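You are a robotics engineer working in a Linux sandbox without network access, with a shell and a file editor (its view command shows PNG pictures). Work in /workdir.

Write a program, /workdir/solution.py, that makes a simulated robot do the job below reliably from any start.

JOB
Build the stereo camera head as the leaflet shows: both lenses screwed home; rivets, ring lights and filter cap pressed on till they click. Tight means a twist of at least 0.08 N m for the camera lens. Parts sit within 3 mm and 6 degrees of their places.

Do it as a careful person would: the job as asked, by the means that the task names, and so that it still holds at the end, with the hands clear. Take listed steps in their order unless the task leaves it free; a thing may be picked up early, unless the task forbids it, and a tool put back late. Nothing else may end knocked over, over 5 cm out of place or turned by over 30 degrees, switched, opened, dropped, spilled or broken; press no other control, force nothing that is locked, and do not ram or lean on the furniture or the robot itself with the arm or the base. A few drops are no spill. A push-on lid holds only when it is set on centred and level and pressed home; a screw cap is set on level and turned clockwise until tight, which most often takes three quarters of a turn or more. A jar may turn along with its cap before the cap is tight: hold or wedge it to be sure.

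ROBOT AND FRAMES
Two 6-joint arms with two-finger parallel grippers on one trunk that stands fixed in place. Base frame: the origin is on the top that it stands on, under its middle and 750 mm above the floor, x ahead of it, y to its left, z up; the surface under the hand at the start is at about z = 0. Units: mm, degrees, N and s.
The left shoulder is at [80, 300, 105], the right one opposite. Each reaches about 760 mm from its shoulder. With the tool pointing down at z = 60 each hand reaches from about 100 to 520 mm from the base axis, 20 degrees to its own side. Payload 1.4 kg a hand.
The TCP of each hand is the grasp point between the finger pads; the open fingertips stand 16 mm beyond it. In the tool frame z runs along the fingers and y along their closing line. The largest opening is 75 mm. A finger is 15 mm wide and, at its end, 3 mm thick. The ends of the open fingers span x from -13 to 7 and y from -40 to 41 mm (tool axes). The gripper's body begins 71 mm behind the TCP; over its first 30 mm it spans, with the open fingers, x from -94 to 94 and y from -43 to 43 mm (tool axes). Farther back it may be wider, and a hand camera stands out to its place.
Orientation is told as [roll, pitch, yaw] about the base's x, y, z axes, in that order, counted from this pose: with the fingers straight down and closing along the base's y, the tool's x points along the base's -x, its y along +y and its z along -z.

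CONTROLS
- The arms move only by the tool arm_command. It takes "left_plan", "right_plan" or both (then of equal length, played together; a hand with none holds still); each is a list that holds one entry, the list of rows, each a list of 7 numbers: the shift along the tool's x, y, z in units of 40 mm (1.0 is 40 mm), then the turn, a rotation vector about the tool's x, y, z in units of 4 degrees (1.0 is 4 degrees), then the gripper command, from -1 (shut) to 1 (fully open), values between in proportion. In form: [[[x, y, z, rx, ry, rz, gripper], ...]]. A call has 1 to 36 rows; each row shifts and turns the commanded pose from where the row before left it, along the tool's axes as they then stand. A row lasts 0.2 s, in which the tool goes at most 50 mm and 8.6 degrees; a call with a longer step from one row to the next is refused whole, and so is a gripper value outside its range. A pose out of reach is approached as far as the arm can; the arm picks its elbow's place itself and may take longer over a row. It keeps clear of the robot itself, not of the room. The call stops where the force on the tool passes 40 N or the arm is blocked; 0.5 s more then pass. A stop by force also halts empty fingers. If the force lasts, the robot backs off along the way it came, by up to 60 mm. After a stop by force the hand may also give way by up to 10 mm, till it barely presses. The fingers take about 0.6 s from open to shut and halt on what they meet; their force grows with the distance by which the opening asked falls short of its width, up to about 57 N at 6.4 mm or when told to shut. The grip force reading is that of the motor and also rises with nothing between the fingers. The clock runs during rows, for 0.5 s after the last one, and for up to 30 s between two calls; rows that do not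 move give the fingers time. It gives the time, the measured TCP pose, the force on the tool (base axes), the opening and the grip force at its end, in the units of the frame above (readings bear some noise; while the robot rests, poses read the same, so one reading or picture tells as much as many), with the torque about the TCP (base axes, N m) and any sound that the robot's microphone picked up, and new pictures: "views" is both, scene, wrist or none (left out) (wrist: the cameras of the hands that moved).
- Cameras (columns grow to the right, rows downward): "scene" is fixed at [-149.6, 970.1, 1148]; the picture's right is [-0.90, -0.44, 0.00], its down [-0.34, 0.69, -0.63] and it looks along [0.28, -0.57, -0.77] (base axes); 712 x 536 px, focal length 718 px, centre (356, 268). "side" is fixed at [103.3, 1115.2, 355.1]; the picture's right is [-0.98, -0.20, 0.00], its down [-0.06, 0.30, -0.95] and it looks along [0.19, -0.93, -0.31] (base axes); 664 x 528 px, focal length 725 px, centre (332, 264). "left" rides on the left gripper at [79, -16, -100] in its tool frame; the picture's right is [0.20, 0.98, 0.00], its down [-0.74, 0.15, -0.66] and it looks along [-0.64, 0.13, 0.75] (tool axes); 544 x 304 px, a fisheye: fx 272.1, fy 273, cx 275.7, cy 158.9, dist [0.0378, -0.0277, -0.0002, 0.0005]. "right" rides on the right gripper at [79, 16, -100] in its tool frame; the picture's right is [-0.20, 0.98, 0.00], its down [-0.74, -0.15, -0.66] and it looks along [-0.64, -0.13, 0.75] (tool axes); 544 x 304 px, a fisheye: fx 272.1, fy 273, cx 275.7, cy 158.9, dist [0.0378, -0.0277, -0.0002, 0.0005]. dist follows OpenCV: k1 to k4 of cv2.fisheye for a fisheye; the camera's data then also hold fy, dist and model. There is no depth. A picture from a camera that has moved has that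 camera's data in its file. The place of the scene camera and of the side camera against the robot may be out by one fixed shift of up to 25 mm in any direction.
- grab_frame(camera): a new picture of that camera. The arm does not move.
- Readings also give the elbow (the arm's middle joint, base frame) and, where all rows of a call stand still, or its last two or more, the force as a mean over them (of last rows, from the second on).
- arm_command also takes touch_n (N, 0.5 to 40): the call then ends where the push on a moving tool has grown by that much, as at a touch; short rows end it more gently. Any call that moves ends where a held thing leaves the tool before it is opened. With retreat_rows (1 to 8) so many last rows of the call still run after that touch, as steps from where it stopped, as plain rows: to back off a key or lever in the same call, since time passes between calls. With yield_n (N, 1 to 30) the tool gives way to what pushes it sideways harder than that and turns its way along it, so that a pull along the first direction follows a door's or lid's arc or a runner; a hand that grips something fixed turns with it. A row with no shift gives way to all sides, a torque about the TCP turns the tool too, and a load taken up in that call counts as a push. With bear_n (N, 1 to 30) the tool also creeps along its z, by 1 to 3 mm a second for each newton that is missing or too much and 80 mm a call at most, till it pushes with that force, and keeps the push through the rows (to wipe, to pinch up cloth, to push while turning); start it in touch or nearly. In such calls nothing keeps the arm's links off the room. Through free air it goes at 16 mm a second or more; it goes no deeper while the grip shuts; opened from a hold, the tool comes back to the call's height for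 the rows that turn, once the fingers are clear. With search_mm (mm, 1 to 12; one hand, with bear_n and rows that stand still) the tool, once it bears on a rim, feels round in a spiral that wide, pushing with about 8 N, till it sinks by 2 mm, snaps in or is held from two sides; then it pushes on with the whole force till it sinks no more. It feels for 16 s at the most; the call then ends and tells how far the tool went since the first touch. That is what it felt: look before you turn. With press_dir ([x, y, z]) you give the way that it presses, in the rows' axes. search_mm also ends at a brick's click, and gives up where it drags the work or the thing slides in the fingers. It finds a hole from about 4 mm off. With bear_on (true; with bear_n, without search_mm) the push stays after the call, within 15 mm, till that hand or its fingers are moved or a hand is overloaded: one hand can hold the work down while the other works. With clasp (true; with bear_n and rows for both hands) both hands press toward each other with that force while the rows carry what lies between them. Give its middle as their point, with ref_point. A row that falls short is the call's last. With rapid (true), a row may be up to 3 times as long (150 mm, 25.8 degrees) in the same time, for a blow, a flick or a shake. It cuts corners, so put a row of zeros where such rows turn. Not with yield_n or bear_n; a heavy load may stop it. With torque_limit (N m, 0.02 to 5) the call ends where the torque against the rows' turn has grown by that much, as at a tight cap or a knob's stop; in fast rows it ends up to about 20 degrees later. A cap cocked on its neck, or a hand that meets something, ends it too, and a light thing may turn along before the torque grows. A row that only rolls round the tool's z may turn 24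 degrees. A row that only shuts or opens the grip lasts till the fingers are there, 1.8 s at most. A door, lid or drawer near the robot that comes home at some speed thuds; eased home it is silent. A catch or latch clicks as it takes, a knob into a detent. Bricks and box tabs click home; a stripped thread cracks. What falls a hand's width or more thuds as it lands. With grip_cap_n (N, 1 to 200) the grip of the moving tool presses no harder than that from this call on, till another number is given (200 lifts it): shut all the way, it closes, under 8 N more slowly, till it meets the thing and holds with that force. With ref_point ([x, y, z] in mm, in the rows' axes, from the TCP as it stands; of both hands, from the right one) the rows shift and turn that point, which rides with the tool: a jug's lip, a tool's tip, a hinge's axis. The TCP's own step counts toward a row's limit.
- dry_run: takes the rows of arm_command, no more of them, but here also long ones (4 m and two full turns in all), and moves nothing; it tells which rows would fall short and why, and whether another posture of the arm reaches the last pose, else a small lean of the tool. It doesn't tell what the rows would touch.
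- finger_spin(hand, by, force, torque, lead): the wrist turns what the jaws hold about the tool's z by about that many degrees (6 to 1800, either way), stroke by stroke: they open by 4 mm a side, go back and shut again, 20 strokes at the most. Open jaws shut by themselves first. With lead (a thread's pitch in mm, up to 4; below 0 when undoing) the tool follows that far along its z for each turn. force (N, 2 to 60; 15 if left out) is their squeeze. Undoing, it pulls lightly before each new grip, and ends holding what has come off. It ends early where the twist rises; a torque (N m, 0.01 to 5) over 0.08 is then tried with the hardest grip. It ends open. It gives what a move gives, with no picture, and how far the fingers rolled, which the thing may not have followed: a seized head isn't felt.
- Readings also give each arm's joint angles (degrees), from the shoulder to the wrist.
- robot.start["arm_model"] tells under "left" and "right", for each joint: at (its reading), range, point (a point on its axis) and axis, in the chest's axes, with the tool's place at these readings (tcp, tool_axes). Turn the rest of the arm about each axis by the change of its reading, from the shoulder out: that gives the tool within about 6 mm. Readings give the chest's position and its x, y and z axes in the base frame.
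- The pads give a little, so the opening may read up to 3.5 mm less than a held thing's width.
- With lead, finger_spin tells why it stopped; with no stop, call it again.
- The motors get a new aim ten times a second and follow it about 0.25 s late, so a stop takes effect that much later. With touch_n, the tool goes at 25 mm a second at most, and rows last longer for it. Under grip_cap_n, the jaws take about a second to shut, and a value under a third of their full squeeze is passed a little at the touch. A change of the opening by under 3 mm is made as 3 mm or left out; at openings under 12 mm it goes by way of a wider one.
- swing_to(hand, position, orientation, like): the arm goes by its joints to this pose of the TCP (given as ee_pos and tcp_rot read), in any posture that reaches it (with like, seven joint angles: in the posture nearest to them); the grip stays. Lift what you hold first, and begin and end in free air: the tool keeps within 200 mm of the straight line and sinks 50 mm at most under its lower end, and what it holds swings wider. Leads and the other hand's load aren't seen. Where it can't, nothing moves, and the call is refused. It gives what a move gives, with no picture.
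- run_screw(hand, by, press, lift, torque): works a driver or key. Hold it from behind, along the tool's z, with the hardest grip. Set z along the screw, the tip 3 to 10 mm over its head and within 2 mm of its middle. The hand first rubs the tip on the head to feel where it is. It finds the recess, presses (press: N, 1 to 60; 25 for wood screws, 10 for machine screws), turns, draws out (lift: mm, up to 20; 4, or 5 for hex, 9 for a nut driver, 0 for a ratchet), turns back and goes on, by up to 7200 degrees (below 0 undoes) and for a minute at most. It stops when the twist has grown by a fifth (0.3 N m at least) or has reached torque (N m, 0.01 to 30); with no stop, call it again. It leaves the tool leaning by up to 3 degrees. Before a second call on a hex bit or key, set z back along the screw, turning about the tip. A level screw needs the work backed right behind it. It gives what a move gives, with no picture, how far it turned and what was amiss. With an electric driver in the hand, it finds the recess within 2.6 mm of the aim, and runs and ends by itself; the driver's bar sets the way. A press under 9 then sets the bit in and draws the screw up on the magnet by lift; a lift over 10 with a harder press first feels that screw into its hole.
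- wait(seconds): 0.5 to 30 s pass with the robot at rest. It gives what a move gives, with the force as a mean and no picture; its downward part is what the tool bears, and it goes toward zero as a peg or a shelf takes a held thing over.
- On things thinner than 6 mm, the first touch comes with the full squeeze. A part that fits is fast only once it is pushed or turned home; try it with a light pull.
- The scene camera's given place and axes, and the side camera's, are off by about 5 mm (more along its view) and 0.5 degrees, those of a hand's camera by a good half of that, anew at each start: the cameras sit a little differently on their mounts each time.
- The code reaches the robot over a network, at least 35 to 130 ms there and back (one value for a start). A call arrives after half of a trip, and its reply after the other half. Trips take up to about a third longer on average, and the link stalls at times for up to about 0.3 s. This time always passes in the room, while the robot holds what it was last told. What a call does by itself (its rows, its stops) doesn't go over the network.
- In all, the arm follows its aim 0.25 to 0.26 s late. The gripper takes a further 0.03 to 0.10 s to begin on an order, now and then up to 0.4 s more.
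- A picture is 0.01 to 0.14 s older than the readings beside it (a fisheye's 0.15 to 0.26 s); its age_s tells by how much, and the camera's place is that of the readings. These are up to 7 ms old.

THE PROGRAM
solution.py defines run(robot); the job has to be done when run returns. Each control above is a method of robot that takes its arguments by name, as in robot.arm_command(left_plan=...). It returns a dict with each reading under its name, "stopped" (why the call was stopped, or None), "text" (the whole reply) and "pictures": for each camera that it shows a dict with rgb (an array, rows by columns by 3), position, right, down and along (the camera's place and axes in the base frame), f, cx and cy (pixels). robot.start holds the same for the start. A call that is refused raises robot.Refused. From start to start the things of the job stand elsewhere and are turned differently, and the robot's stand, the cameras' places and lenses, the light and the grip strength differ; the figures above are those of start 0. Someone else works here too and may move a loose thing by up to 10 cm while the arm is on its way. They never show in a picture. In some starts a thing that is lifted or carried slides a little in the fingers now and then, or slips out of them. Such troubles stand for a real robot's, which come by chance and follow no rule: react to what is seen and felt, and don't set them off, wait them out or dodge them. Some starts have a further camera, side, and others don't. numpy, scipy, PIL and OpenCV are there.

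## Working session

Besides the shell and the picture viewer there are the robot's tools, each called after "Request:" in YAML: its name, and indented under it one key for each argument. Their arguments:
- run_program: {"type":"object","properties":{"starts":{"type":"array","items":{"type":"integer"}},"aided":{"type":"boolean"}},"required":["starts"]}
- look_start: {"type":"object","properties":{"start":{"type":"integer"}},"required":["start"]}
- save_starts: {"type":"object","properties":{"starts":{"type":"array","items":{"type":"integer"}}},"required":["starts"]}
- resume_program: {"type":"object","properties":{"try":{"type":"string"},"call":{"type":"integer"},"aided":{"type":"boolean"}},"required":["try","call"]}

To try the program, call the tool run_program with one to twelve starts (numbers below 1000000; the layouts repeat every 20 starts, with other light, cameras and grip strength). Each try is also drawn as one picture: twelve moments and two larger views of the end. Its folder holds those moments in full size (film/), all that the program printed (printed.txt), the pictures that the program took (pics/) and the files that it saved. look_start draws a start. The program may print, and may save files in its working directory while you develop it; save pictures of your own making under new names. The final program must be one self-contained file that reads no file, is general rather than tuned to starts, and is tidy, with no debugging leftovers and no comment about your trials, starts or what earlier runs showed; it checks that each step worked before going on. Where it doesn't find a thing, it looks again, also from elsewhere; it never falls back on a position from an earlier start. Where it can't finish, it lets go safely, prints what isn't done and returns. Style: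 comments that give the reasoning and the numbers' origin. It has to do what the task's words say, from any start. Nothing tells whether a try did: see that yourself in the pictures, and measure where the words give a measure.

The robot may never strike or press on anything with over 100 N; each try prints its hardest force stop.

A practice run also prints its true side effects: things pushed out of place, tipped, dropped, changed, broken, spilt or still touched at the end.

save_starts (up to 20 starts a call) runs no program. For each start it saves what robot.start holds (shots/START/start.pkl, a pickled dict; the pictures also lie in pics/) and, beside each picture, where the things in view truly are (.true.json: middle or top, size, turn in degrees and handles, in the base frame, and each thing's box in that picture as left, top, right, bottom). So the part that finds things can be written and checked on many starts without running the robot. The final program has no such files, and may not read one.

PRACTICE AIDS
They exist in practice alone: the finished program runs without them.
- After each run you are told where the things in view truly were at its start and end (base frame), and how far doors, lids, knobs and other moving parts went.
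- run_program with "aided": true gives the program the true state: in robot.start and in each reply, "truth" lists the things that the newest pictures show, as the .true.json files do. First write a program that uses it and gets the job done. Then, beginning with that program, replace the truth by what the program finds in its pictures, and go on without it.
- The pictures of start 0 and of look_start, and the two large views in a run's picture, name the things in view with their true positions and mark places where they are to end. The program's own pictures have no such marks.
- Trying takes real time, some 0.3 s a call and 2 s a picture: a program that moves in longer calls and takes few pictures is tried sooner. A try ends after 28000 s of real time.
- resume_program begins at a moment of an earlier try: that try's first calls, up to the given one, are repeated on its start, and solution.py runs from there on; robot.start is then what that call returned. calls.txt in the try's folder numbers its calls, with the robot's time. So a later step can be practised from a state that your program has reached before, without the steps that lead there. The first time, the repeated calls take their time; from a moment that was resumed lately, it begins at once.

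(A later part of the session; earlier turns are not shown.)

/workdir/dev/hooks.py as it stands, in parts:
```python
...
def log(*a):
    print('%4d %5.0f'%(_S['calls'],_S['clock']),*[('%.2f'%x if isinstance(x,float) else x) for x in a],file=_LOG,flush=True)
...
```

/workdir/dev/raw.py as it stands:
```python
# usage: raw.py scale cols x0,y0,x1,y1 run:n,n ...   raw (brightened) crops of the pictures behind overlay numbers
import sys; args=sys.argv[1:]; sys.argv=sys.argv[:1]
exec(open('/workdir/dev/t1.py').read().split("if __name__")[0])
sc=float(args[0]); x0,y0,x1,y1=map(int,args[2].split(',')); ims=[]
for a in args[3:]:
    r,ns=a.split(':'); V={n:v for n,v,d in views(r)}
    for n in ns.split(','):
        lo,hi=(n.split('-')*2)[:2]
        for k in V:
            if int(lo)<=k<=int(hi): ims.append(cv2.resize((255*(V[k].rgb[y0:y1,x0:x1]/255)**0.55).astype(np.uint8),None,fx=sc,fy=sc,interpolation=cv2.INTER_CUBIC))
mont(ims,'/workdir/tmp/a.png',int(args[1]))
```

View /workdir/tmp/a.png

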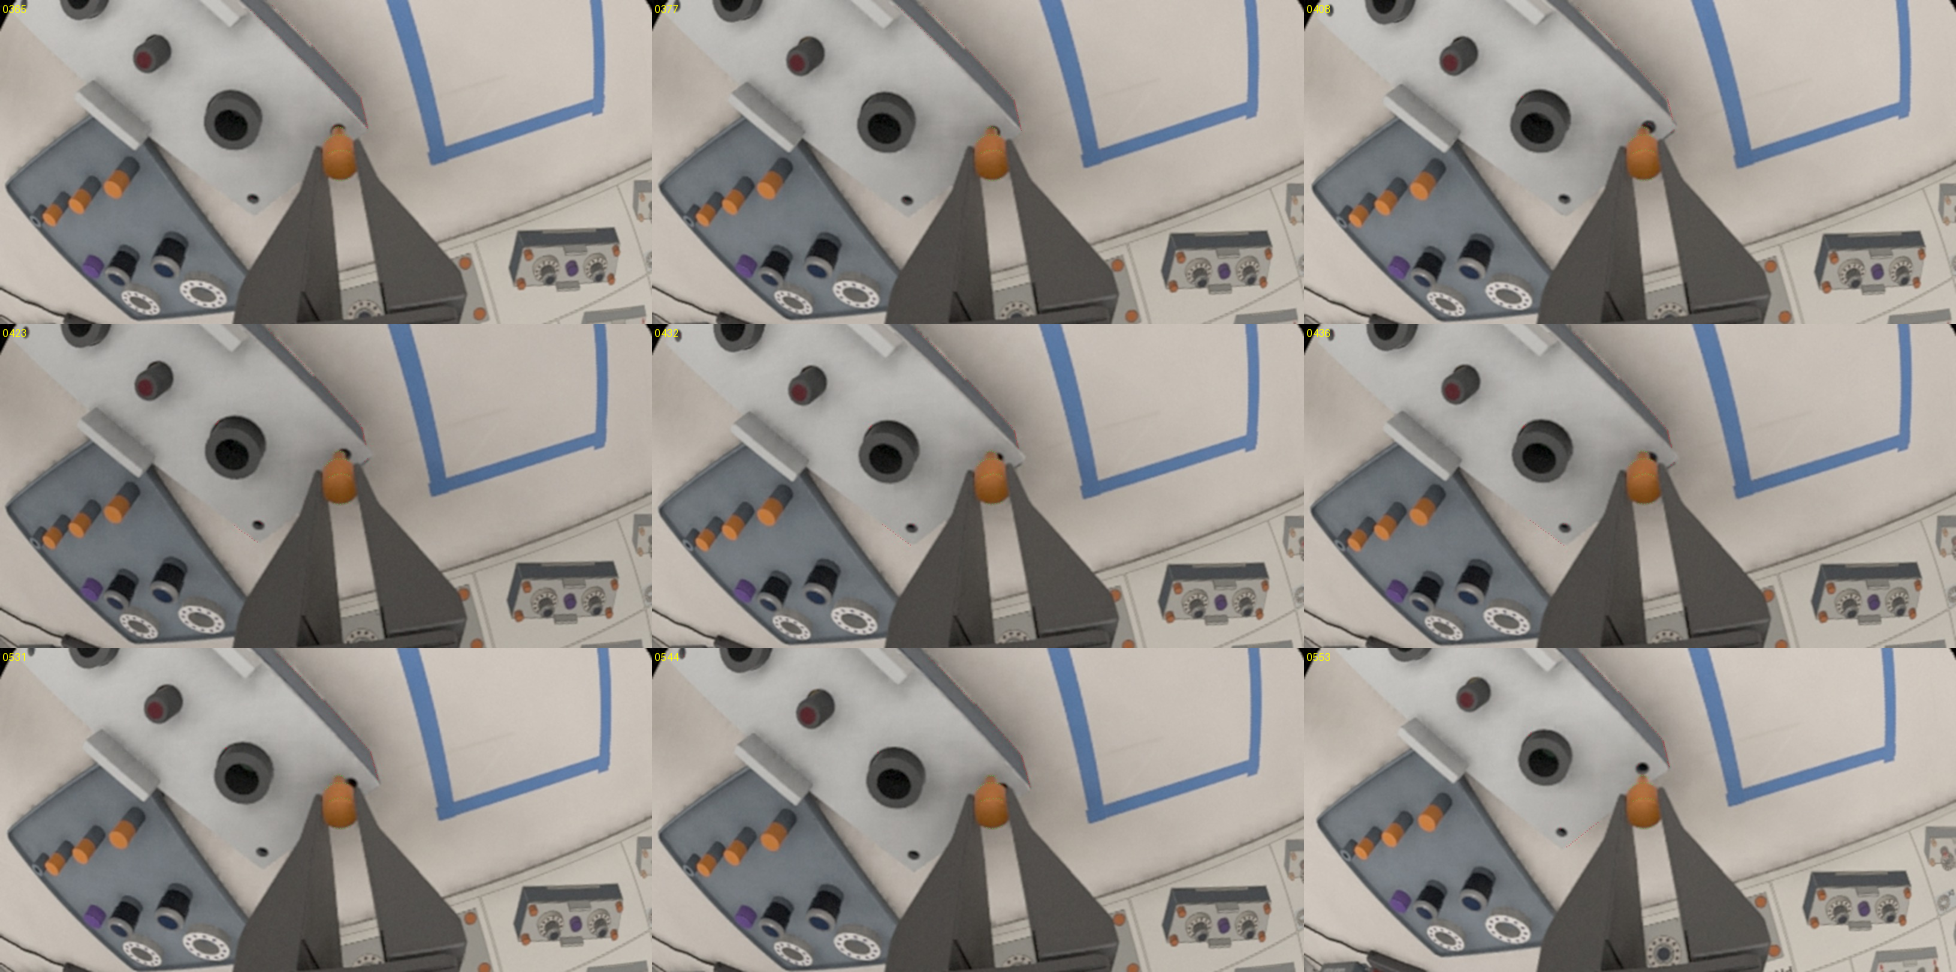

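```bash
cd /workdir && grep -v -E ' share |head pan' runs/025_start44/log.txt | awk '$1>=300 && $1<=495' | cut -c1-130 | grep -v -E 'wiggle [1-9] |wiggle 10' | head -70; echo; grep -v -E ' share |head pan' runs/025_start43/log.txt | awk '$1>=715 && $1<=825' | cut -c1-130
```

```text
 301   486 STATE over 6 wall 1290.15 cpu 31.26
 305   495 hover 0.51 [-0.47 -0.14  0.4  -0.21  0.29  0.06]
 309   503 hover 0.07 [0.05 0.81 3.63 0.27 0.11 0.19]
 313   511 hover 0.28 [-0.11  0.12  1.85  0.21  0.44 -0.11]
 314   514 dipped [-0.09 -0.21 -2.89 -0.68  0.26 -0.4 ] [0.13, -0.39, 0.39]
 315   515 sunk 36.50 [-0.49  1.84 11.55  0.46 -0.26 -0.18] level 41.36 [-0.12, 1.55, 3.44]
 316   517 wiggle 0 [ 0.13 -4.17 11.88 -0.83 -0.45 -0.16] [-0.06, 1.2, 1.05]
 327   534 wiggle 11 [ 0.18 -6.56 12.5  -0.77 -1.26  0.28] [0.39, 3.28, 0.49]
 332   543     stray 0.56 [ 1.06  0.38 -0.71  0.49  0.02  0.95]
 332   543 hover 5.40 [-1.66  5.53  1.75  0.16 -0.2  -2.06]
 336   552 hover 0.13 [ 0.13  0.51  2.14  0.08 -0.11  0.3 ]
 337   554 dipped [ 0.26 -0.24 -4.02 -0.62 -0.21  0.01] [0.28, -0.34, 0.46]
 338   556 sunk 36.50 [ 0.46  0.3  11.3   0.39 -0.2  -0.3 ] level 41.10 [0.01, 1.08, 4.94]
 339   557 wiggle 0 [-0.86 -0.88 11.46  0.16 -0.03 -0.4 ] [0.77, 1.3, 4.03]
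 350   575 wiggle 11 [-1.11  0.19 11.38  0.4  -0.55 -1.18] [1.76, 0.52, 4.3]
 355   584 hover 1.05 [-0.79  0.35  1.91 -0.   -0.15  0.28]
 357   587 hover 0.20 [ 0.18  0.21  2.42  0.17  0.09 -0.13]
 358   589 dipped [-0.02 -0.56 -4.09 -0.74  0.08 -0.23] [0.08, -0.62, 0.33]
 359   591 sunk 36.50 [-0.48 -0.33 11.46 -0.01 -0.14 -0.22] level 41.25 [-0.23, 1.79, 4.96]
 360   592 wiggle 0 [ 1.35 -0.35 11.62  0.02 -0.43 -0.41] [-0.89, 0.07, 2.92]
 371   610 wiggle 11 [ 3.12 -1.79 11.77 -0.18 -1.49 -0.86] [-2.58, 1.07, 2.06]
 375   617 hover 0.52 [-0.21  0.72  2.49 -0.03  0.16  0.04]
 377   620 hover 0.19 [-0.01  0.69  1.31  0.01 -0.09 -0.25]
 378   622 dipped [ 0.44 -0.43 -3.92 -0.8  -0.08 -0.25] [-0.01, -0.16, 0.01]
 379   624 sunk 36.50 [-0.18  0.02 11.21  0.02 -0.18 -0.05] level 41.01 [0.46, 1.93, 4.7]
 380   625 wiggle 0 [ 2.   -0.56 11.48 -0.03 -0.59 -0.13] [-1.17, 0.81, 2.57]
 391   643 wiggle 11 [ 1.36 -2.72 11.93  0.3  -1.66  0.51] [-1.22, 2.61, 2.72]
 396   652 hover 0.30 [-0.54 -0.17  1.72 -0.1   0.12 -0.04]
 397   654 dipped [-0.26 -0.13 -3.47 -0.6   0.16  0.06] [0.18, -0.28, 0.36]
 398   656 sunk 36.50 [ 0.3  -0.26 11.16  0.14 -0.26 -0.12] level 40.96 [0.01, 0.69, 4.8]
 399   657 wiggle 0 [-0.86  0.49 11.33  0.34 -0.26 -0.43] [0.92, 0.15, 4.91]
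 410   675 wiggle 11 [ 0.89  0.73 11.36  0.3  -1.47 -2.58] [-0.38, -1.57, 4.87]
 415   684 hover 0.37 [ 0.44  0.08  1.96 -0.32  0.19  0.15]
 416   686 dipped [ 0.74 -0.76 -4.33 -1.32  0.17  0.15] [0.03, -0.8, 0.98]
 417   688 sunk 36.50 [ 0.21 -0.48 11.52  0.33 -0.26 -0.13] level 41.32 [0.6, 0.74, 2.95]
 418   689 wiggle 0 [-0.2   1.2  11.42  0.84 -0.3  -0.13] [0.88, -0.34, 2.31]
 429   707 wiggle 11 [ 1.74  7.28 11.65  3.38 -2.29 -2.22] [-1.15, -1.38, 1.8]
 434   716 hover 4.92 [ 0.93 -4.12  1.54  0.13 -0.09  2.06]
 438   725 hover 0.30 [-0.55  0.57  2.54  0.07  0.08 -0.12]
 439   727 dipped [-0.38 -0.3  -4.03 -1.03  0.08 -0.42] [0.05, -0.07, 0.3]
 440   729 sunk 36.50 [ 0.27 -0.23  5.79 -0.03  0.06 -0.32] level 35.59 [0.19, 1.38, 0.51]
 441   730 sunk 30.30 [ 0.33 -0.87  0.99  0.07  0.07 -0.32] level 30.79 [-0.25, 1.1, 1.48]
 442   730 seen [ 0.09 -0.88  1.11 -0.11  0.15 -0.23]
 443   732 bear 8 [-0.35 -0.39  0.13 -0.11  0.25 -0.13] [-0.45, -0.8, 6.56]
 444   734 bear 12 [-0.73 -0.39 -0.27 -0.11  0.25 -0.13] [0.27, 1.02, 12.07]
 445   736   !! arm_command  heard: snap
 445   736 bear 16 [-1.31 -0.2  -1.57 -0.11  0.25 -0.03] [0.03, 0.26, 15.92]
 449   740 PLACED rivet True [ 0.02  0.71 -0.16 -0.23  0.    0.  ] 29.64
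 449   740 STATE before 7 wall 2437.94 cpu 38.95
 449   740 grasp rivet 4.45 0 0.00 0.14
 457   754 at grasp [-0.19 -0.29 -0.34  0.02  0.32  0.19]
 458   756 gripped 13.50 50.20
 460   758 in hand [ 0.35 -0.07 38.04] 1.76
 460   758 seat cost 23.80 21.15
 463   763 STATE over 7 wall 2493.67 cpu 40.28
 467   771 hover 2.41 [-1.41  2.05  2.71  0.02 -0.21  0.24]
 471   780 hover 0.47 [-0.16  0.46  3.51  0.41  0.02  0.04]
 475   788 hover 0.91 [-0.55  0.78  1.48 -0.   -0.1   0.11]
 476   790 dipped [-0.25 -0.34 -2.1  -0.38  0.5  -0.2 ] [-1.17, -1.59, -0.69]
 477   792 sunk 36.50 [ 0.84 -0.71  5.42 -0.03  0.22 -0.3 ] level 35.22 [1.15, 1.9, 0.3]
 478   793 sunk 30.30 [ 0.13 -0.32  2.18  0.05  0.03 -0.2 ] level 31.98 [0.67, 1.05, 0.74]
 479   793 seen [ 0.06 -0.59  2.04  0.23 -0.01 -0.21]
 480   796 bear 8 [-0.3  -0.1   0.2  -0.43  0.02  0.21] [-0.71, -0.41, 6.33]
 481   798 bear 12 [ 0.49 -0.49 -0.53  0.22 -0.46  0.  ] [0.03, -0.38, 11.27]
 482   799   !! arm_command  heard: snap
 482   799 bear 16 [-0.09 -0.29 -2.35 -0.55  0.29  0.11] [-1.17, -1.68, 14.26]
 483   801   !! arm_command  heard: pop
 486   804 PLACED rivet True [-0.07  0.25 -0.   -0.14 -0.03  0.  ] 29.80
 486   804 SETBACK the rivet doesn't sit right
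 487   806 grasp rivet 2.61 0 60.83 0.33

 716  1240 in hand [-0.04 -0.02 19.4 ] 0.83
 716  1240 seat cost 3.73 49.92
 719  1247 STATE over 12 wall 3750.71 cpu 63.70
 723  1256 hover 1.22 [-1.17  0.2   0.95  0.24 -0.45  0.39]
 727  1264 hover 0.21 [ 0.28  0.1   2.16  0.23 -0.32 -0.34]
 728  1266 dipped [-0.92 -1.22 -4.5  -0.79  0.65 -0.35] [-0.43, -0.08, 0.14]
 729  1268 sunk 47.40 [-1.07 -0.52  4.71 -0.05  0.3  -0.25] level 51.60 [0.65, 1.16, 3.14]
 730  1268 seen [-1.12 -0.82  4.56  0.53 -0.44 -0.33]
 734  1276 hover 0.40 [ 0.49  0.08  2.74  0.27 -0.18  0.01]
 735  1278 dipped [-1.16 -0.74 -4.74 -0.73  0.63 -0.3 ] [-0.43, -0.05, 1.19]
 736  1280 sunk 47.40 [-1.27 -0.71  5.47  0.11  0.07 -0.4 ] level 52.35 [0.13, 0.86, 4.53]
 737  1280 seen [-1.15 -1.01  5.25  0.31 -0.08 -0.41]
 741  1288 hover 1.15 [-0.73 -0.51  2.02 -0.2  -0.04  0.18]
 745  1296 hover 0.92 [-0.2   0.51  1.73  0.17  0.17  0.03]
 749  1305 hover 0.54 [-0.31 -0.35  0.86  0.36  0.31 -0.01]
 750  1307 dipped [-1.19 -1.61 -4.01 -0.56  0.93 -0.01] [-0.51, -0.46, -0.15]
 751  1309 sunk 47.40 [-1.63 -0.13  6.33 -0.13  0.31 -0.2 ] level 53.21 [0.31, 0.98, 4.32]
 752  1309 seen [-0.79 -0.88  6.47 -0.34  0.35 -0.37]
 756  1317 hover 1.07 [-0.4   1.56  2.8  -0.11 -0.12  0.26]
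 758  1320 hover 0.06 [ 0.41  0.78  2.79  0.19  0.09 -0.03]
 759  1322 dipped [ 0.08  0.98  2.38  0.18  0.22 -0.24] [-0.26, -0.5, 6.11]
 763  1330 hover 0.23 [-0.51 -0.06  1.24  0.02  0.18  0.3 ]
 764  1332 dipped [-1.51 -1.04 -4.43 -0.96  0.84 -0.1 ] [-0.82, -0.57, 0.85]
 765  1334 sunk 47.40 [-0.92 -0.29  6.25 -0.05  0.22 -0.2 ] level 53.14 [-0.42, 0.09, 2.17]
 766  1334 seen [-1.13 -0.13  5.87  0.16  0.21 -0.25]
 770  1342 hover 1.20 [ 1.11  1.6   2.87  0.33 -0.1   0.09]
 774  1351 hover 1.80 [ 2.36 -0.45  2.96 -0.1  -0.08  0.25]
 778  1359 hover 1.19 [-0.57 -0.39  0.39 -0.08  0.19  0.09]
 779  1361 dipped [-1.22 -1.06 -4.78 -1.06  0.73  0.1 ] [-0.8, -0.61, 1.1]
 780  1363 sunk 47.40 [-1.03 -0.08  5.77  0.01  0.1  -0.41] level 52.66 [-0.23, 1.04, 2.5]
 781  1363 seen [-1.27 -0.15  5.67  0.23  0.15 -0.46]
 785  1371 hover 0.62 [ 0.22  0.12  1.31 -0.1  -0.02 -0.19]
 788  1377 hover 0.26 [-0.38  0.66  0.84 -0.15  0.11  0.15]
 789  1379 dipped [-0.71  0.16 -4.27 -0.75  0.48  0.16] [-0.76, -1.0, 1.3]
 790  1380 sunk 47.40 [-0.37  0.62  6.49  0.22  0.06 -0.26] level 53.39 [0.16, 1.21, 2.64]
 791  1380 seen [-0.56  0.41  6.53 -0.08  0.19 -0.32]
 791  1380 SETBACK the filter cap won't go in
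 792  1382 seat cost 11.19 34.86
 795  1385 STATE over 12 wall 4399.10 cpu 74.65
 799  1394 hover 2.09 [ 2.23 -0.27  3.86 -0.1   0.17 -0.01]
 803  1402 hover 1.12 [ 1.3  -0.05  2.87  0.2   0.13 -0.03]
 805  1405 hover 0.26 [ 0.25  0.1   2.91 -0.07  0.02  0.43]
 806  1407 dipped [ 0.11  0.18  2.41 -0.19  0.17  0.13] [0.06, -0.32, 5.25]
 810  1415 hover 1.06 [0.09 1.39 2.77 0.14 0.43 0.04]
 814  1423 hover 0.75 [ 0.95  0.06  2.91  0.26 -0.24  0.02]
 818  1431 hover 0.74 [-0.3   0.84  2.87  0.35  0.05 -0.05]
 819  1434 dipped [-0.48  0.58  2.09  0.11  0.73 -0.38] [-0.16, -0.5, 6.96]
 823  1441 hover 1.51 [-0.18 -1.47  3.04  0.07  0.12 -0.07]
```

```bash
cd /workdir && grep -l search_mm dev/* ; cat > dev/entry.py <<'E'
import glob,re,sys,numpy as np
D={};H={};S={}
for f in sorted(glob.glob('/workdir/runs/02[345]_*/log.txt')):
    if '024_start30' in f or '024_start35' in f: continue
    name=None
    for l in open(f):
        m=re.match(r' *\d+ +\d+ grasp ([a-z ]+) \d',l)
        if m: name=m[1]
        m=re.match(r' *\d+ +\d+ dipped \[([^\]]+)\] \[([^\]]+)\]',l)
        if m: D.setdefault(name,[]).append((float(m[1].split()[2]),float(m[2].split(',')[2])))
        m=re.match(r' *\d+ +\d+ sunk ([\d.]+) .* level ([\d.]+)',l)
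        if m: S.setdefault((name,m[1]),[]).append(float(m[2]))
for k,v in D.items():
    v=np.array(v); print(k,len(v),'dip z hist'); h,e=np.histogram(v[:,0],np.arange(-6,5.1,0.5)); print('  ',' '.join('%.1f:%d'%(a,b) for a,b in zip(e,h) if b))
for k,v in S.items():
    h,e=np.histogram(v,np.arange(10,85,0.5)); print(k,' '.join('%.1f:%d'%(a,b) for a,b in zip(e,h) if b))
E
python dev/entry.py
```

```text
sensor board 76 dip z hist
   -5.5:1 -5.0:4 -4.5:7 -4.0:6 -3.5:6 -3.0:16 -2.5:7 -2.0:13 -1.5:6 -1.0:9 -0.5:1
lens mount 78 dip z hist
   -5.5:2 -5.0:2 -4.5:4 -4.0:7 -3.5:8 -3.0:7 -2.5:18 -2.0:7 -1.5:12 -1.0:9 -0.5:2
dot projector 66 dip z hist
   -5.5:1 -4.5:3 -4.0:3 -3.5:7 -3.0:11 -2.5:6 -2.0:4 -1.0:3 -0.5:10 0.0:1 0.5:13 1.0:4
face plate 40 dip z hist
   -5.0:3 -4.5:1 -4.0:4 -3.0:2 -2.5:1 -2.0:2 -1.5:2 0.0:1 0.5:6 1.0:6 1.5:1 2.0:1
rivet 176 dip z hist
   -5.5:3 -5.0:5 -4.5:18 -4.0:13 -3.5:25 -3.0:15 -2.5:15 -2.0:24 -1.5:27 -1.0:16 -0.5:10 0.0:2 0.5:3
lens 56 dip z hist
   -3.5:1 -3.0:20 -2.5:21 -2.0:12 -1.0:1 0.5:1
filter cap 39 dip z hist
   -6.0:1 -5.5:1 -5.0:9 -4.5:11 -4.0:2 -3.5:3 -3.0:2 -2.5:1 -2.0:1 -1.5:1 2.0:5
ring light 72 dip z hist
   -6.0:1 -5.5:3 -5.0:10 -4.5:10 -4.0:3 -3.5:9 -3.0:4 -2.5:8 -2.0:3 -1.5:4 -1.0:1 -0.5:2 0.0:9 0.5:2 4.5:1
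('sensor board', '33.10') 31.5:1 32.5:5 33.0:9 33.5:15 34.0:14 34.5:7 35.0:10 35.5:3
('lens mount', '27.05') 29.0:2 29.5:13 30.0:2 30.5:1
('dot projector', '16.80') 17.5:1 18.0:5 18.5:6 19.0:9 19.5:6 20.0:1 20.5:3 21.0:1 21.5:1 22.5:1 24.0:1
('face plate', '40.80') 41.5:2 42.0:2 42.5:6 43.0:11 43.5:6 44.0:1 44.5:1 50.5:1 52.0:1 52.5:1 54.0:1 54.5:1
('rivet', '36.50') 31.5:2 32.5:4 33.0:3 33.5:7 34.0:5 34.5:10 35.0:7 35.5:8 36.0:11 36.5:7 37.0:8 37.5:1 38.0:2 40.0:2 40.5:9 41.0:18 41.5:10 42.0:8 42.5:1 43.5:4 44.0:6 44.5:3
('rivet', '30.30') 29.5:1 30.0:4 30.5:25 31.0:40 31.5:25 32.0:16 32.5:3
('lens', '50.60') 51.0:1 51.5:7 52.0:22 52.5:21 53.0:3
('filter cap', '47.40') 48.0:2 48.5:6 49.0:12 49.5:5 50.0:1 50.5:1 51.5:1 52.0:1 52.5:1 53.0:3
('ring light', '51.05') 49.5:2 50.5:3 51.0:2 51.5:3 52.0:4 53.5:1
('ring light', '46.30') 47.0:3 47.5:25 48.0:23 48.5:3
('lens mount', '27.10') 29.0:8 29.5:28 30.0:8
('ring light', '51.10') 48.5:3 49.0:4 49.5:3 50.0:3 50.5:8 51.0:5 51.5:9 52.0:2 52.5:1 53.0:1 53.5:1 56.0:1
```

```bash
cd /workdir && for s in 44 46; do echo == $s; awk '$1>=285 && $1<=610' runs/025_start$s/log.txt | grep -E '\. face plate|sunk|PLACED|wiggle 11' | cut -c1-120 | head -46; done
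```

```text
== 44
 286   462 PLACED face plate True [ 0.75 -0.65 -0.23  0.04  0.04 -0.48] 42.07
 291   472       . face plate share 0.88 n 242 [ 1.64 -0.76 42.3 ] 179.88
 293   475       . face plate share 0.89 n 205 [ 1.15  0.17 42.24] 179.95
 295   478       . face plate share 0.89 n 154 [ 1.1   0.32 42.26] 179.83
 301   486       . face plate share 0.78 n 304 [ 1.29  0.15 42.24] 179.97
 305   495       . face plate share 0.79 n 287 [ 1.35  0.06 42.21] -179.96
 309   503       . face plate share 0.79 n 290 [ 1.39  0.04 42.2 ] -179.91
 313   511       . face plate share 0.80 n 287 [ 1.41  0.02 42.2 ] -179.88
 315   515 sunk 36.50 [-0.49  1.84 11.55  0.46 -0.26 -0.18] level 41.36 [-0.12, 1.55, 3.44]
 327   534 wiggle 11 [ 0.18 -6.56 12.5  -0.77 -1.26  0.28] [0.39, 3.28, 0.49]
 332   543       . face plate share 0.80 n 302 [ 1.26  0.76 42.21] 179.84
 336   552       . face plate share 0.80 n 290 [ 1.15  0.72 42.22] -179.93
 338   556 sunk 36.50 [ 0.46  0.3  11.3   0.39 -0.2  -0.3 ] level 41.10 [0.01, 1.08, 4.94]
 350   575 wiggle 11 [-1.11  0.19 11.38  0.4  -0.55 -1.18] [1.76, 0.52, 4.3]
 355   584       . face plate share 0.80 n 286 [ 1.06  0.71 42.23] -179.82
 357   587       . face plate share 0.79 n 289 [ 1.06  0.72 42.24] -179.78
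 359   591 sunk 36.50 [-0.48 -0.33 11.46 -0.01 -0.14 -0.22] level 41.25 [-0.23, 1.79, 4.96]
 371   610 wiggle 11 [ 3.12 -1.79 11.77 -0.18 -1.49 -0.86] [-2.58, 1.07, 2.06]
 375   617       . face plate share 0.79 n 294 [ 0.92  0.73 42.24] -179.76
 377   620       . face plate share 0.81 n 291 [ 0.54  0.74 42.25] -179.78
 379   624 sunk 36.50 [-0.18  0.02 11.21  0.02 -0.18 -0.05] level 41.01 [0.46, 1.93, 4.7]
 391   643 wiggle 11 [ 1.36 -2.72 11.93  0.3  -1.66  0.51] [-1.22, 2.61, 2.72]
 396   652       . face plate share 0.80 n 290 [ 0.56  0.74 42.25] -179.79
 398   656 sunk 36.50 [ 0.3  -0.26 11.16  0.14 -0.26 -0.12] level 40.96 [0.01, 0.69, 4.8]
 410   675 wiggle 11 [ 0.89  0.73 11.36  0.3  -1.47 -2.58] [-0.38, -1.57, 4.87]
 415   684       . face plate share 0.79 n 291 [ 0.54  0.78 42.26] -179.78
 417   688 sunk 36.50 [ 0.21 -0.48 11.52  0.33 -0.26 -0.13] level 41.32 [0.6, 0.74, 2.95]
 429   707 wiggle 11 [ 1.74  7.28 11.65  3.38 -2.29 -2.22] [-1.15, -1.38, 1.8]
 434   716       . face plate share 0.83 n 281 [-0.62  0.18 42.24] -179.59
 438   725       . face plate share 0.79 n 286 [-0.76  0.06 42.24] -179.58
 440   729 sunk 36.50 [ 0.27 -0.23  5.79 -0.03  0.06 -0.32] level 35.59 [0.19, 1.38, 0.51]
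 441   730 sunk 30.30 [ 0.33 -0.87  0.99  0.07  0.07 -0.32] level 30.79 [-0.25, 1.1, 1.48]
 442   730       . face plate share 0.83 n 276 [-0.64  0.27 42.23] -179.41
 449   740       . face plate share 0.75 n 307 [-0.51  0.28 42.23] -179.43
 449   740 PLACED rivet True [ 0.02  0.71 -0.16 -0.23  0.    0.  ] 29.64
 463   763       . face plate share 0.78 n 78 [-0.49  0.27 42.24] -179.49
 467   771       . face plate share 0.81 n 67 [-0.51  0.26 42.24] -179.50
 471   780       . face plate share 0.82 n 69 [-0.51  0.23 42.23] -179.49
 475   788       . face plate share 0.81 n 65 [-0.5   0.23 42.23] -179.49
 477   792 sunk 36.50 [ 0.84 -0.71  5.42 -0.03  0.22 -0.3 ] level 35.22 [1.15, 1.9, 0.3]
 478   793 sunk 30.30 [ 0.13 -0.32  2.18  0.05  0.03 -0.2 ] level 31.98 [0.67, 1.05, 0.74]
 479   793       . face plate share 0.79 n 59 [-0.5   0.21 42.23] -179.60
 486   804       . face plate share 0.83 n 61 [-0.32  0.4  42.22] -179.68
 486   804 PLACED rivet True [-0.07  0.25 -0.   -0.14 -0.03  0.  ] 29.80
 490   809       . face plate share 0.79 n 86 [-0.3   0.4  42.22] -179.65
 492   811       . face plate share 0.77 n 94 [-0.29  0.44 42.22] -179.67
== 46
 303   502 sunk 16.80 [ 0.87 -1.1   1.7  -0.13  0.03  0.3 ] level 20.01 [0.5, -2.13, 2.33]
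 308   507 PLACED dot projector True [ 0.66 -0.42  0.1   0.07  0.14  1.13] 18.40
 338   558 sunk 40.80 [-0.67 -1.06  1.48 -0.4  -0.24  0.04] level 43.77 [1.28, -1.0, 0.84]
 343   563 PLACED face plate True [-0.49 -0.84  0.35 -0.44  0.08 -0.27] 42.65
 359   589       . face plate share 0.77 n 184 [-1.19 -0.1  42.29] -0.06
 363   597       . face plate share 0.75 n 198 [-1.22 -0.11 42.29] -0.02
 365   600       . face plate share 0.75 n 195 [-1.28 -0.06 42.27] -0.00
 369   608       . face plate share 0.75 n 196 [-1.28 -0.01 42.28] 0.05
 373   616       . face plate share 0.75 n 195 [-1.3   0.05 42.28] 0.07
 377   625       . face plate share 0.74 n 198 [-1.34  0.04 42.28] 0.14
 380   630       . face plate share 0.76 n 199 [-1.36  0.04 42.29] 0.19
 385   640       . face plate share 0.76 n 198 [-1.37  0.02 42.29] 0.25
 389   648       . face plate share 0.75 n 200 [-1.39  0.01 42.29] 0.29
 391   652 sunk 36.50 [-0.41  0.46 12.44  0.24 -0.42  0.07] level 42.23 [1.51, 1.51, 4.38]
 403   672 wiggle 11 [-1.94  0.2  12.09  4.59 -3.71  0.82] [1.41, 2.4, 2.93]
 408   681       . face plate share 0.76 n 206 [-1.47  0.15 42.3 ] 1.13
 410   684       . face plate share 0.73 n 212 [-1.55  1.03 42.31] 1.25
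 415   695       . face plate share 0.75 n 206 [-1.56  1.31 42.33] 1.22
 419   703       . face plate share 0.75 n 205 [-1.58  1.47 42.35] 1.19
 423   712       . face plate share 0.74 n 203 [-1.56  1.58 42.36] 1.16
 428   722       . face plate share 0.76 n 208 [-1.59  1.71 42.38] 1.13
 432   730       . face plate share 0.76 n 206 [-1.59  1.79 42.39] 1.09
 436   739       . face plate share 0.77 n 205 [-1.6   1.85 42.4 ] 1.07
 445   749       . face plate share 0.76 n 210 [-1.58  1.88 42.41] 1.06
 449   758       . face plate share 0.75 n 205 [-1.56  1.93 42.43] 1.04
 452   763       . face plate share 0.75 n 204 [-1.59  1.98 42.44] 1.03
 457   774       . face plate share 0.75 n 213 [-1.57  2.02 42.45] 1.00
 461   782       . face plate share 0.75 n 204 [-1.57  2.05 42.45] 0.99
 465   790       . face plate share 0.75 n 205 [-1.57  2.08 42.46] 0.97
 470   800       . face plate share 0.74 n 206 [-1.57  2.11 42.47] 0.96
 474   809       . face plate share 0.74 n 203 [-1.57  2.13 42.48] 0.96
 478   817       . face plate share 0.75 n 205 [-1.56  2.15 42.49] 0.95
 483   828       . face plate share 0.75 n 210 [-1.56  2.18 42.5 ] 0.94
 487   836       . face plate share 0.76 n 204 [-1.55  2.19 42.5 ] 0.93
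 491   844       . face plate share 0.75 n 206 [-1.55  2.2  42.51] 0.93
 493   848 sunk 36.50 [-0.53  1.21 12.46  0.83 -0.85  0.06] level 42.25 [-0.01, 1.82, 3.18]
 505   868 wiggle 11 [ 2.82 -3.91 12.12  8.32 -9.82 -0.36] [2.03, 3.24, 2.19]
 510   878       . face plate share 0.75 n 200 [-1.4   2.44 42.51] 0.43
 514   886       . face plate share 0.76 n 200 [-1.49  1.72 42.51] 0.08
 518   895       . face plate share 0.76 n 198 [-1.67  1.53 42.52] -0.08
 523   905       . face plate share 0.76 n 193 [-1.64  1.41 42.52] -0.18
 527   913       . face plate share 0.76 n 195 [-1.63  1.32 42.52] -0.24
 531   922       . face plate share 0.76 n 192 [-1.65  1.25 42.52] -0.28
 536   932       . face plate share 0.76 n 194 [-1.65  1.21 42.52] -0.31
 540   940       . face plate share 0.76 n 197 [-1.68  1.17 42.53] -0.33
 544   948       . face plate share 0.76 n 194 [-1.71  1.13 42.54] -0.34
```

```bash
cd /workdir && python dev/raw.py 9 4 245,95,315,150 025_start44:301,313,336,357,377,396,415,438
```

```text
(no output)
```

View /workdir/tmp/a.png

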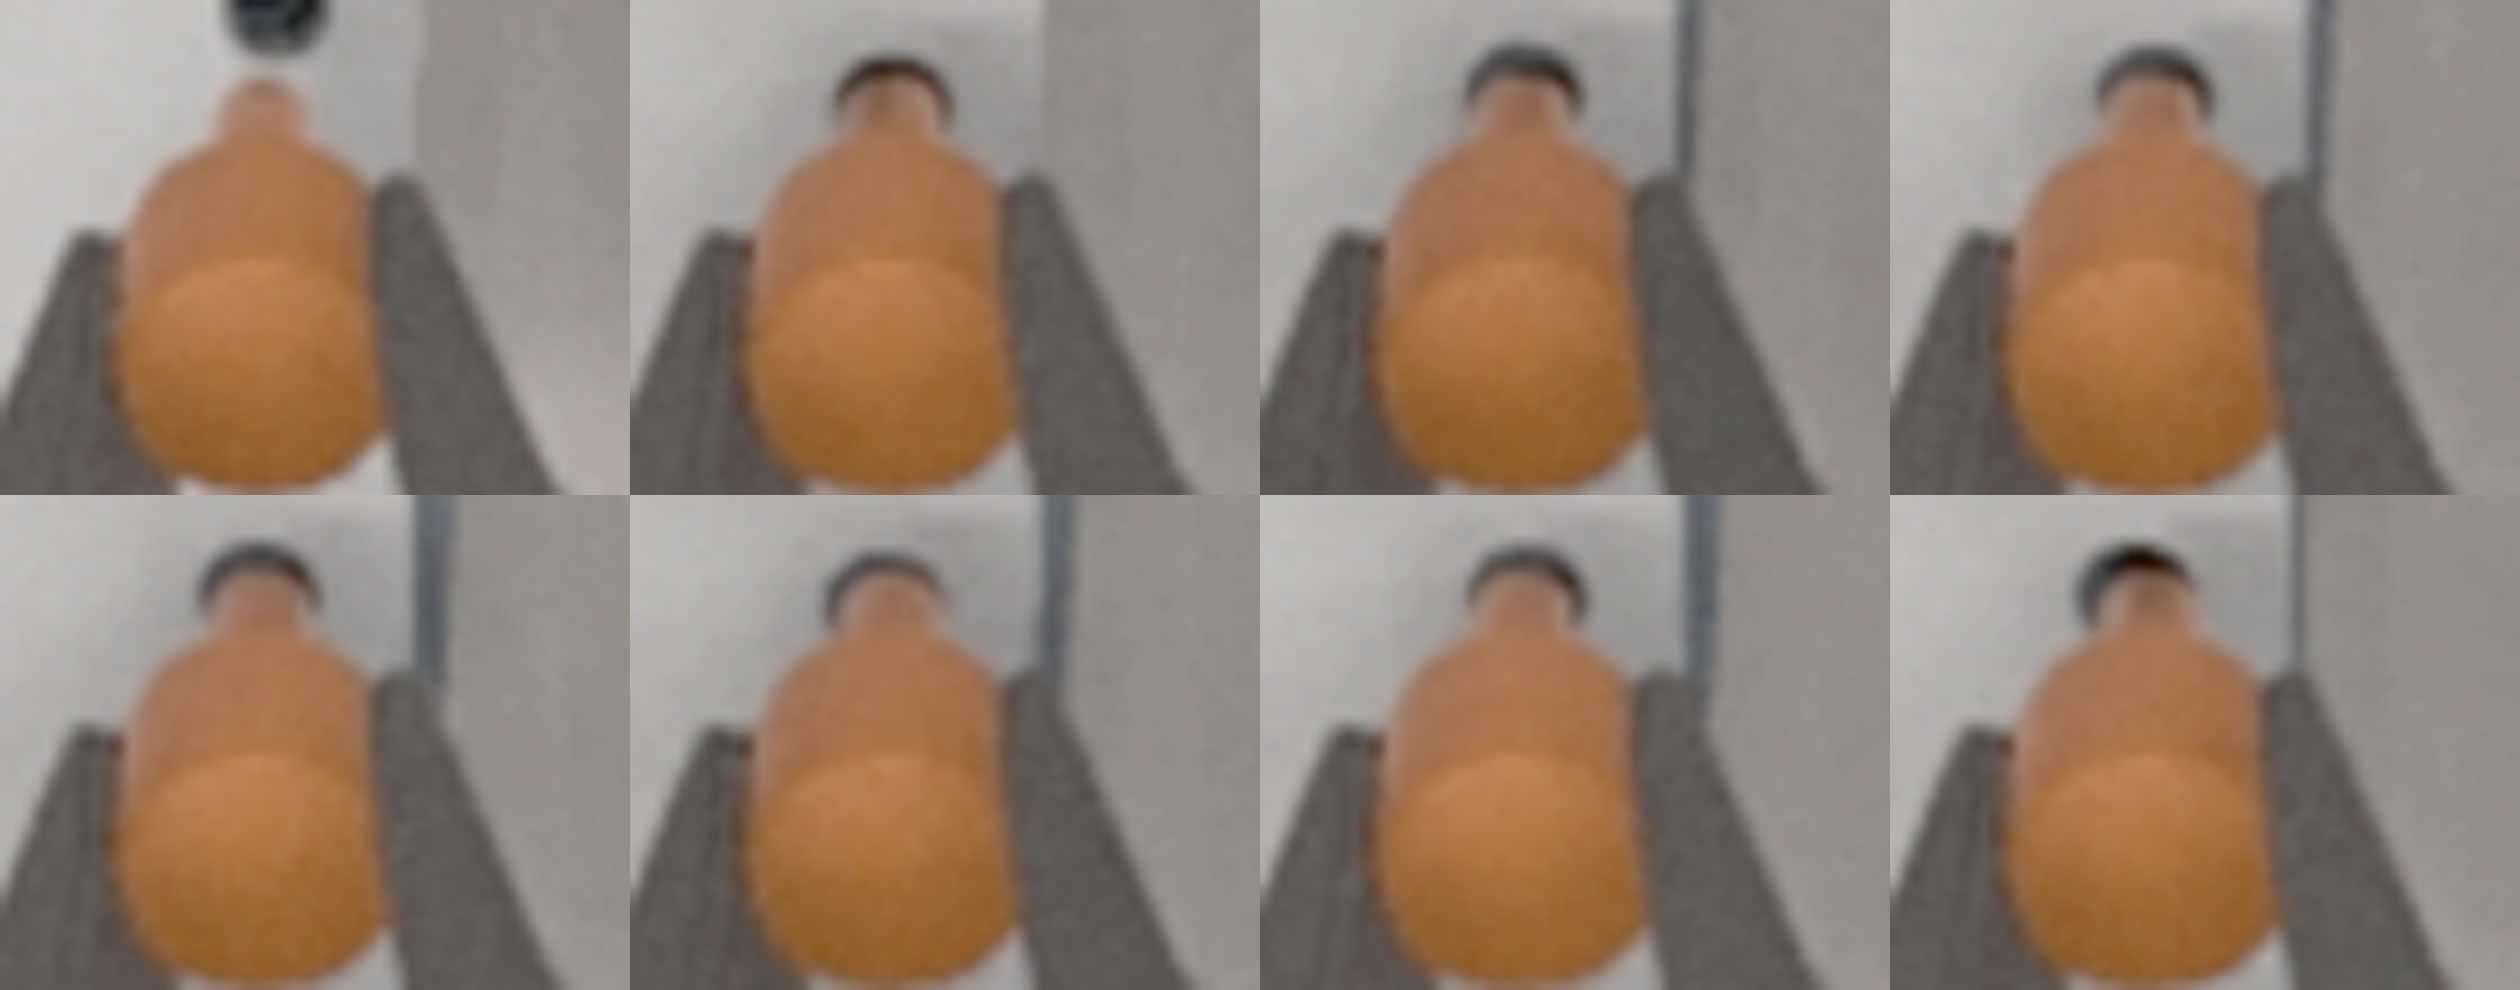

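```bash
cd /workdir && ls && wc -l src/* && cat build.sh && cat dev/ed.py dev/hooks.py dev/x9.py
```

```text
__pycache__
build.sh
dev
exp1.py
exp2.py
exp3.py
exp4.py
exp5.py
exp6.py
explib.py
explib2.py
kin.py
mont.py
pics
runs
shots
solution.py
src
src_024
start0
tmp
    78 src/a_geom.py
   212 src/b_shape.py
   288 src/c_view.py
    93 src/d_parts.py
    92 src/e_belief.py
   337 src/f_arm.py
   282 src/g_watch.py
   176 src/h_hands.py
   432 src/i_job.py
  1990 total
#!/bin/bash
# usage: build.sh dev extra.py | build.sh final
cd /workdir
if [ "$1" = final ]; then cat src/*.py | grep -v '# DEV$' > solution.py
else cat src/*.py dev/hooks.py $2 > solution.py; fi
python -m py_compile solution.py
def sub(p,a,b):
    p='/workdir/src/'+[f for f in __import__('os').listdir('/workdir/src') if f.startswith(p)][0]
    s=open(p).read(); assert s.count(a)==1,(p,s.count(a),a); open(p,'w').write(s.replace(a,b))


import pickle, time, io, sys, traceback, os
np.set_printoptions(precision=2,suppress=True,linewidth=200)
os.makedirs('o',exist_ok=True); _T0=time.time(); _LOG=open('log.txt','w'); _S=dict(calls=0,clock=0,pic=0)
def log(*a):
    print('%4d %5.0f'%(_S['calls'],_S['clock']),*[('%.2f'%x if isinstance(x,float) else x) for x in a],file=_LOG,flush=True)
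class Spy:
    def __init__(s,robot): s._r=robot; s.start=robot.start; s.Refused=robot.Refused
    def __getattr__(s,name):
        f=getattr(s._r,name)
        def call(**kw):
            try: r=f(**kw)
            finally: _S['calls']+=1
            _S['clock']=r.get('clock',_S['clock'])
            extra=[l for l in r['text'].split('\n') if l and not l.startswith(('left_','right_','clock','chest','left joints','right joints','taken','picture'))]
            if name!='grab_frame' and (extra or r.get('stopped')): log('  !!',name,r.get('stopped') or '','|'.join(extra)[:400])
            return r
        return call
def snap(job,arm,view,things):
    view.camera=arm.camera; s=2
    im=cv2.resize((255*(view.rgb[:270]/255)**0.65).astype(np.uint8),None,fx=s,fy=s,interpolation=cv2.INTER_CUBIC)
    for t in things:
        p,tg,w=view.outline(t.body,t.pose,[(o.body,o.pose) for o in job.things if o is not t and o.known and norm(o.pose[:3,3]-t.pose[:3,3])<160])
        if len(p):
            u=((view.project(apply(t.pose,p[:,1::2].reshape(-1,3)))+0.5)*s-0.5).round().astype(int); u=u[u[:,1]<im.shape[0]]
            u=u[(u>=0).all(1)&(u[:,0]<im.shape[1])]; im[u[:,1],u[:,0]]=(0,255,0) if t.holder is arm else (255,0,0)
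    os.makedirs('o',exist_ok=True); cv2.imwrite('o/%04d.jpg'%_S['calls'],im[...,::-1],[1,92])
    pickle.dump(dict(side=arm.side,camera=view.camera,mount=arm.mount,width=arm.width,things=[(t.kind.name,t.pose,t.holder is arm,t in things) for t in job.things if t.known],white=view.white),open('o/%04d.pkl'%_S['calls'],'wb'))
def _named():
    return {k:v for k,v in globals().items() if isinstance(v,(type,Kind)) and getattr(v,'__module__',None)==Kind.__module__}
def checkpoint(job,tag):
    names={id(v):k for k,v in _named().items()}; names.update({id(getattr(v,a)):k+'.'+a for k,v in _named().items() if isinstance(v,Kind) for a in ('body','stowed')})
    class P(pickle.Pickler):
        def persistent_id(s,o): return 'robot' if isinstance(o,Spy) else names.get(id(o))
    d={k:v for k,v in job.__dict__.items() if k!='steps'}
    P(open('o/state_%d.pkl'%_S['calls'],'wb')).dump((d,[(s.part,s.turned,s.done,s.entered,s.fast,s.wound) for s in job.steps],dict(_S))); log('STATE',tag,[s.done for s in job.steps].count(True),'wall',time.time()-_T0,'cpu',time.process_time())
def restore(robot,path,Job=None):
    Job=Job or globals()['Job']
    class U(pickle.Unpickler):
        def persistent_load(s,k): return robot if k=='robot' else eval(k)
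    d,steps,S=U(open(path,'rb')).load(); _S.update(S)
    job=Job.__new__(Job); init=Bench.__init__; Bench.__init__=lambda s,r:s.__dict__.update(d); job.__init__(robot); Bench.__init__=init
    for s,x in zip(job.steps,steps): s.part,s.turned,s.done,s.entered,s.fast,s.wound=x
    for t in job.things:
        if not hasattr(t,'seated'): t.seated=t in job.fitted()

    job.begun=True
    return job

def truth_log(robot,job,side):
    L=list(robot.grab_frame(camera='scene').get('truth') or [])+list(robot.grab_frame(camera=side).get('truth') or [])
    H=[t for t in L if t['name']=='camera housing']
    if not H: return
    T=flat(*H[0]['centre'][:2],0,H[0]['yaw']); done=set()
    for t in L:
        p=apply(inv(T),t['centre'])
        if abs(p[0])<110 and abs(p[1])<50 and (t['name'],tuple(t['centre'])) not in done:
            done.add((t['name'],tuple(t['centre']))); log('TRUTH',t['name'],p.round(1),t['foot_top_z'],t['tilt'],t['yaw'])
class X(Job):
    def inspect(s,arm,step):
        try: Job.inspect(s,arm,step)
        finally:
            if 'truth' in arm.robot.start and (step.kind is PLATE or step is s.steps[9] or step is s.steps[-1]): truth_log(arm.robot,s,arm.side)
def run(robot):
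    robot=Spy(robot); job=X(robot)
    try:
        job.prepare(); job.assemble(); log('ALL DONE'); print('ALL DONE')
    except Setback as why:
        log(traceback.format_exc()); print('Giving up:',why); job.give_up()
    except Exception: log(traceback.format_exc()); print('CRASH')
```

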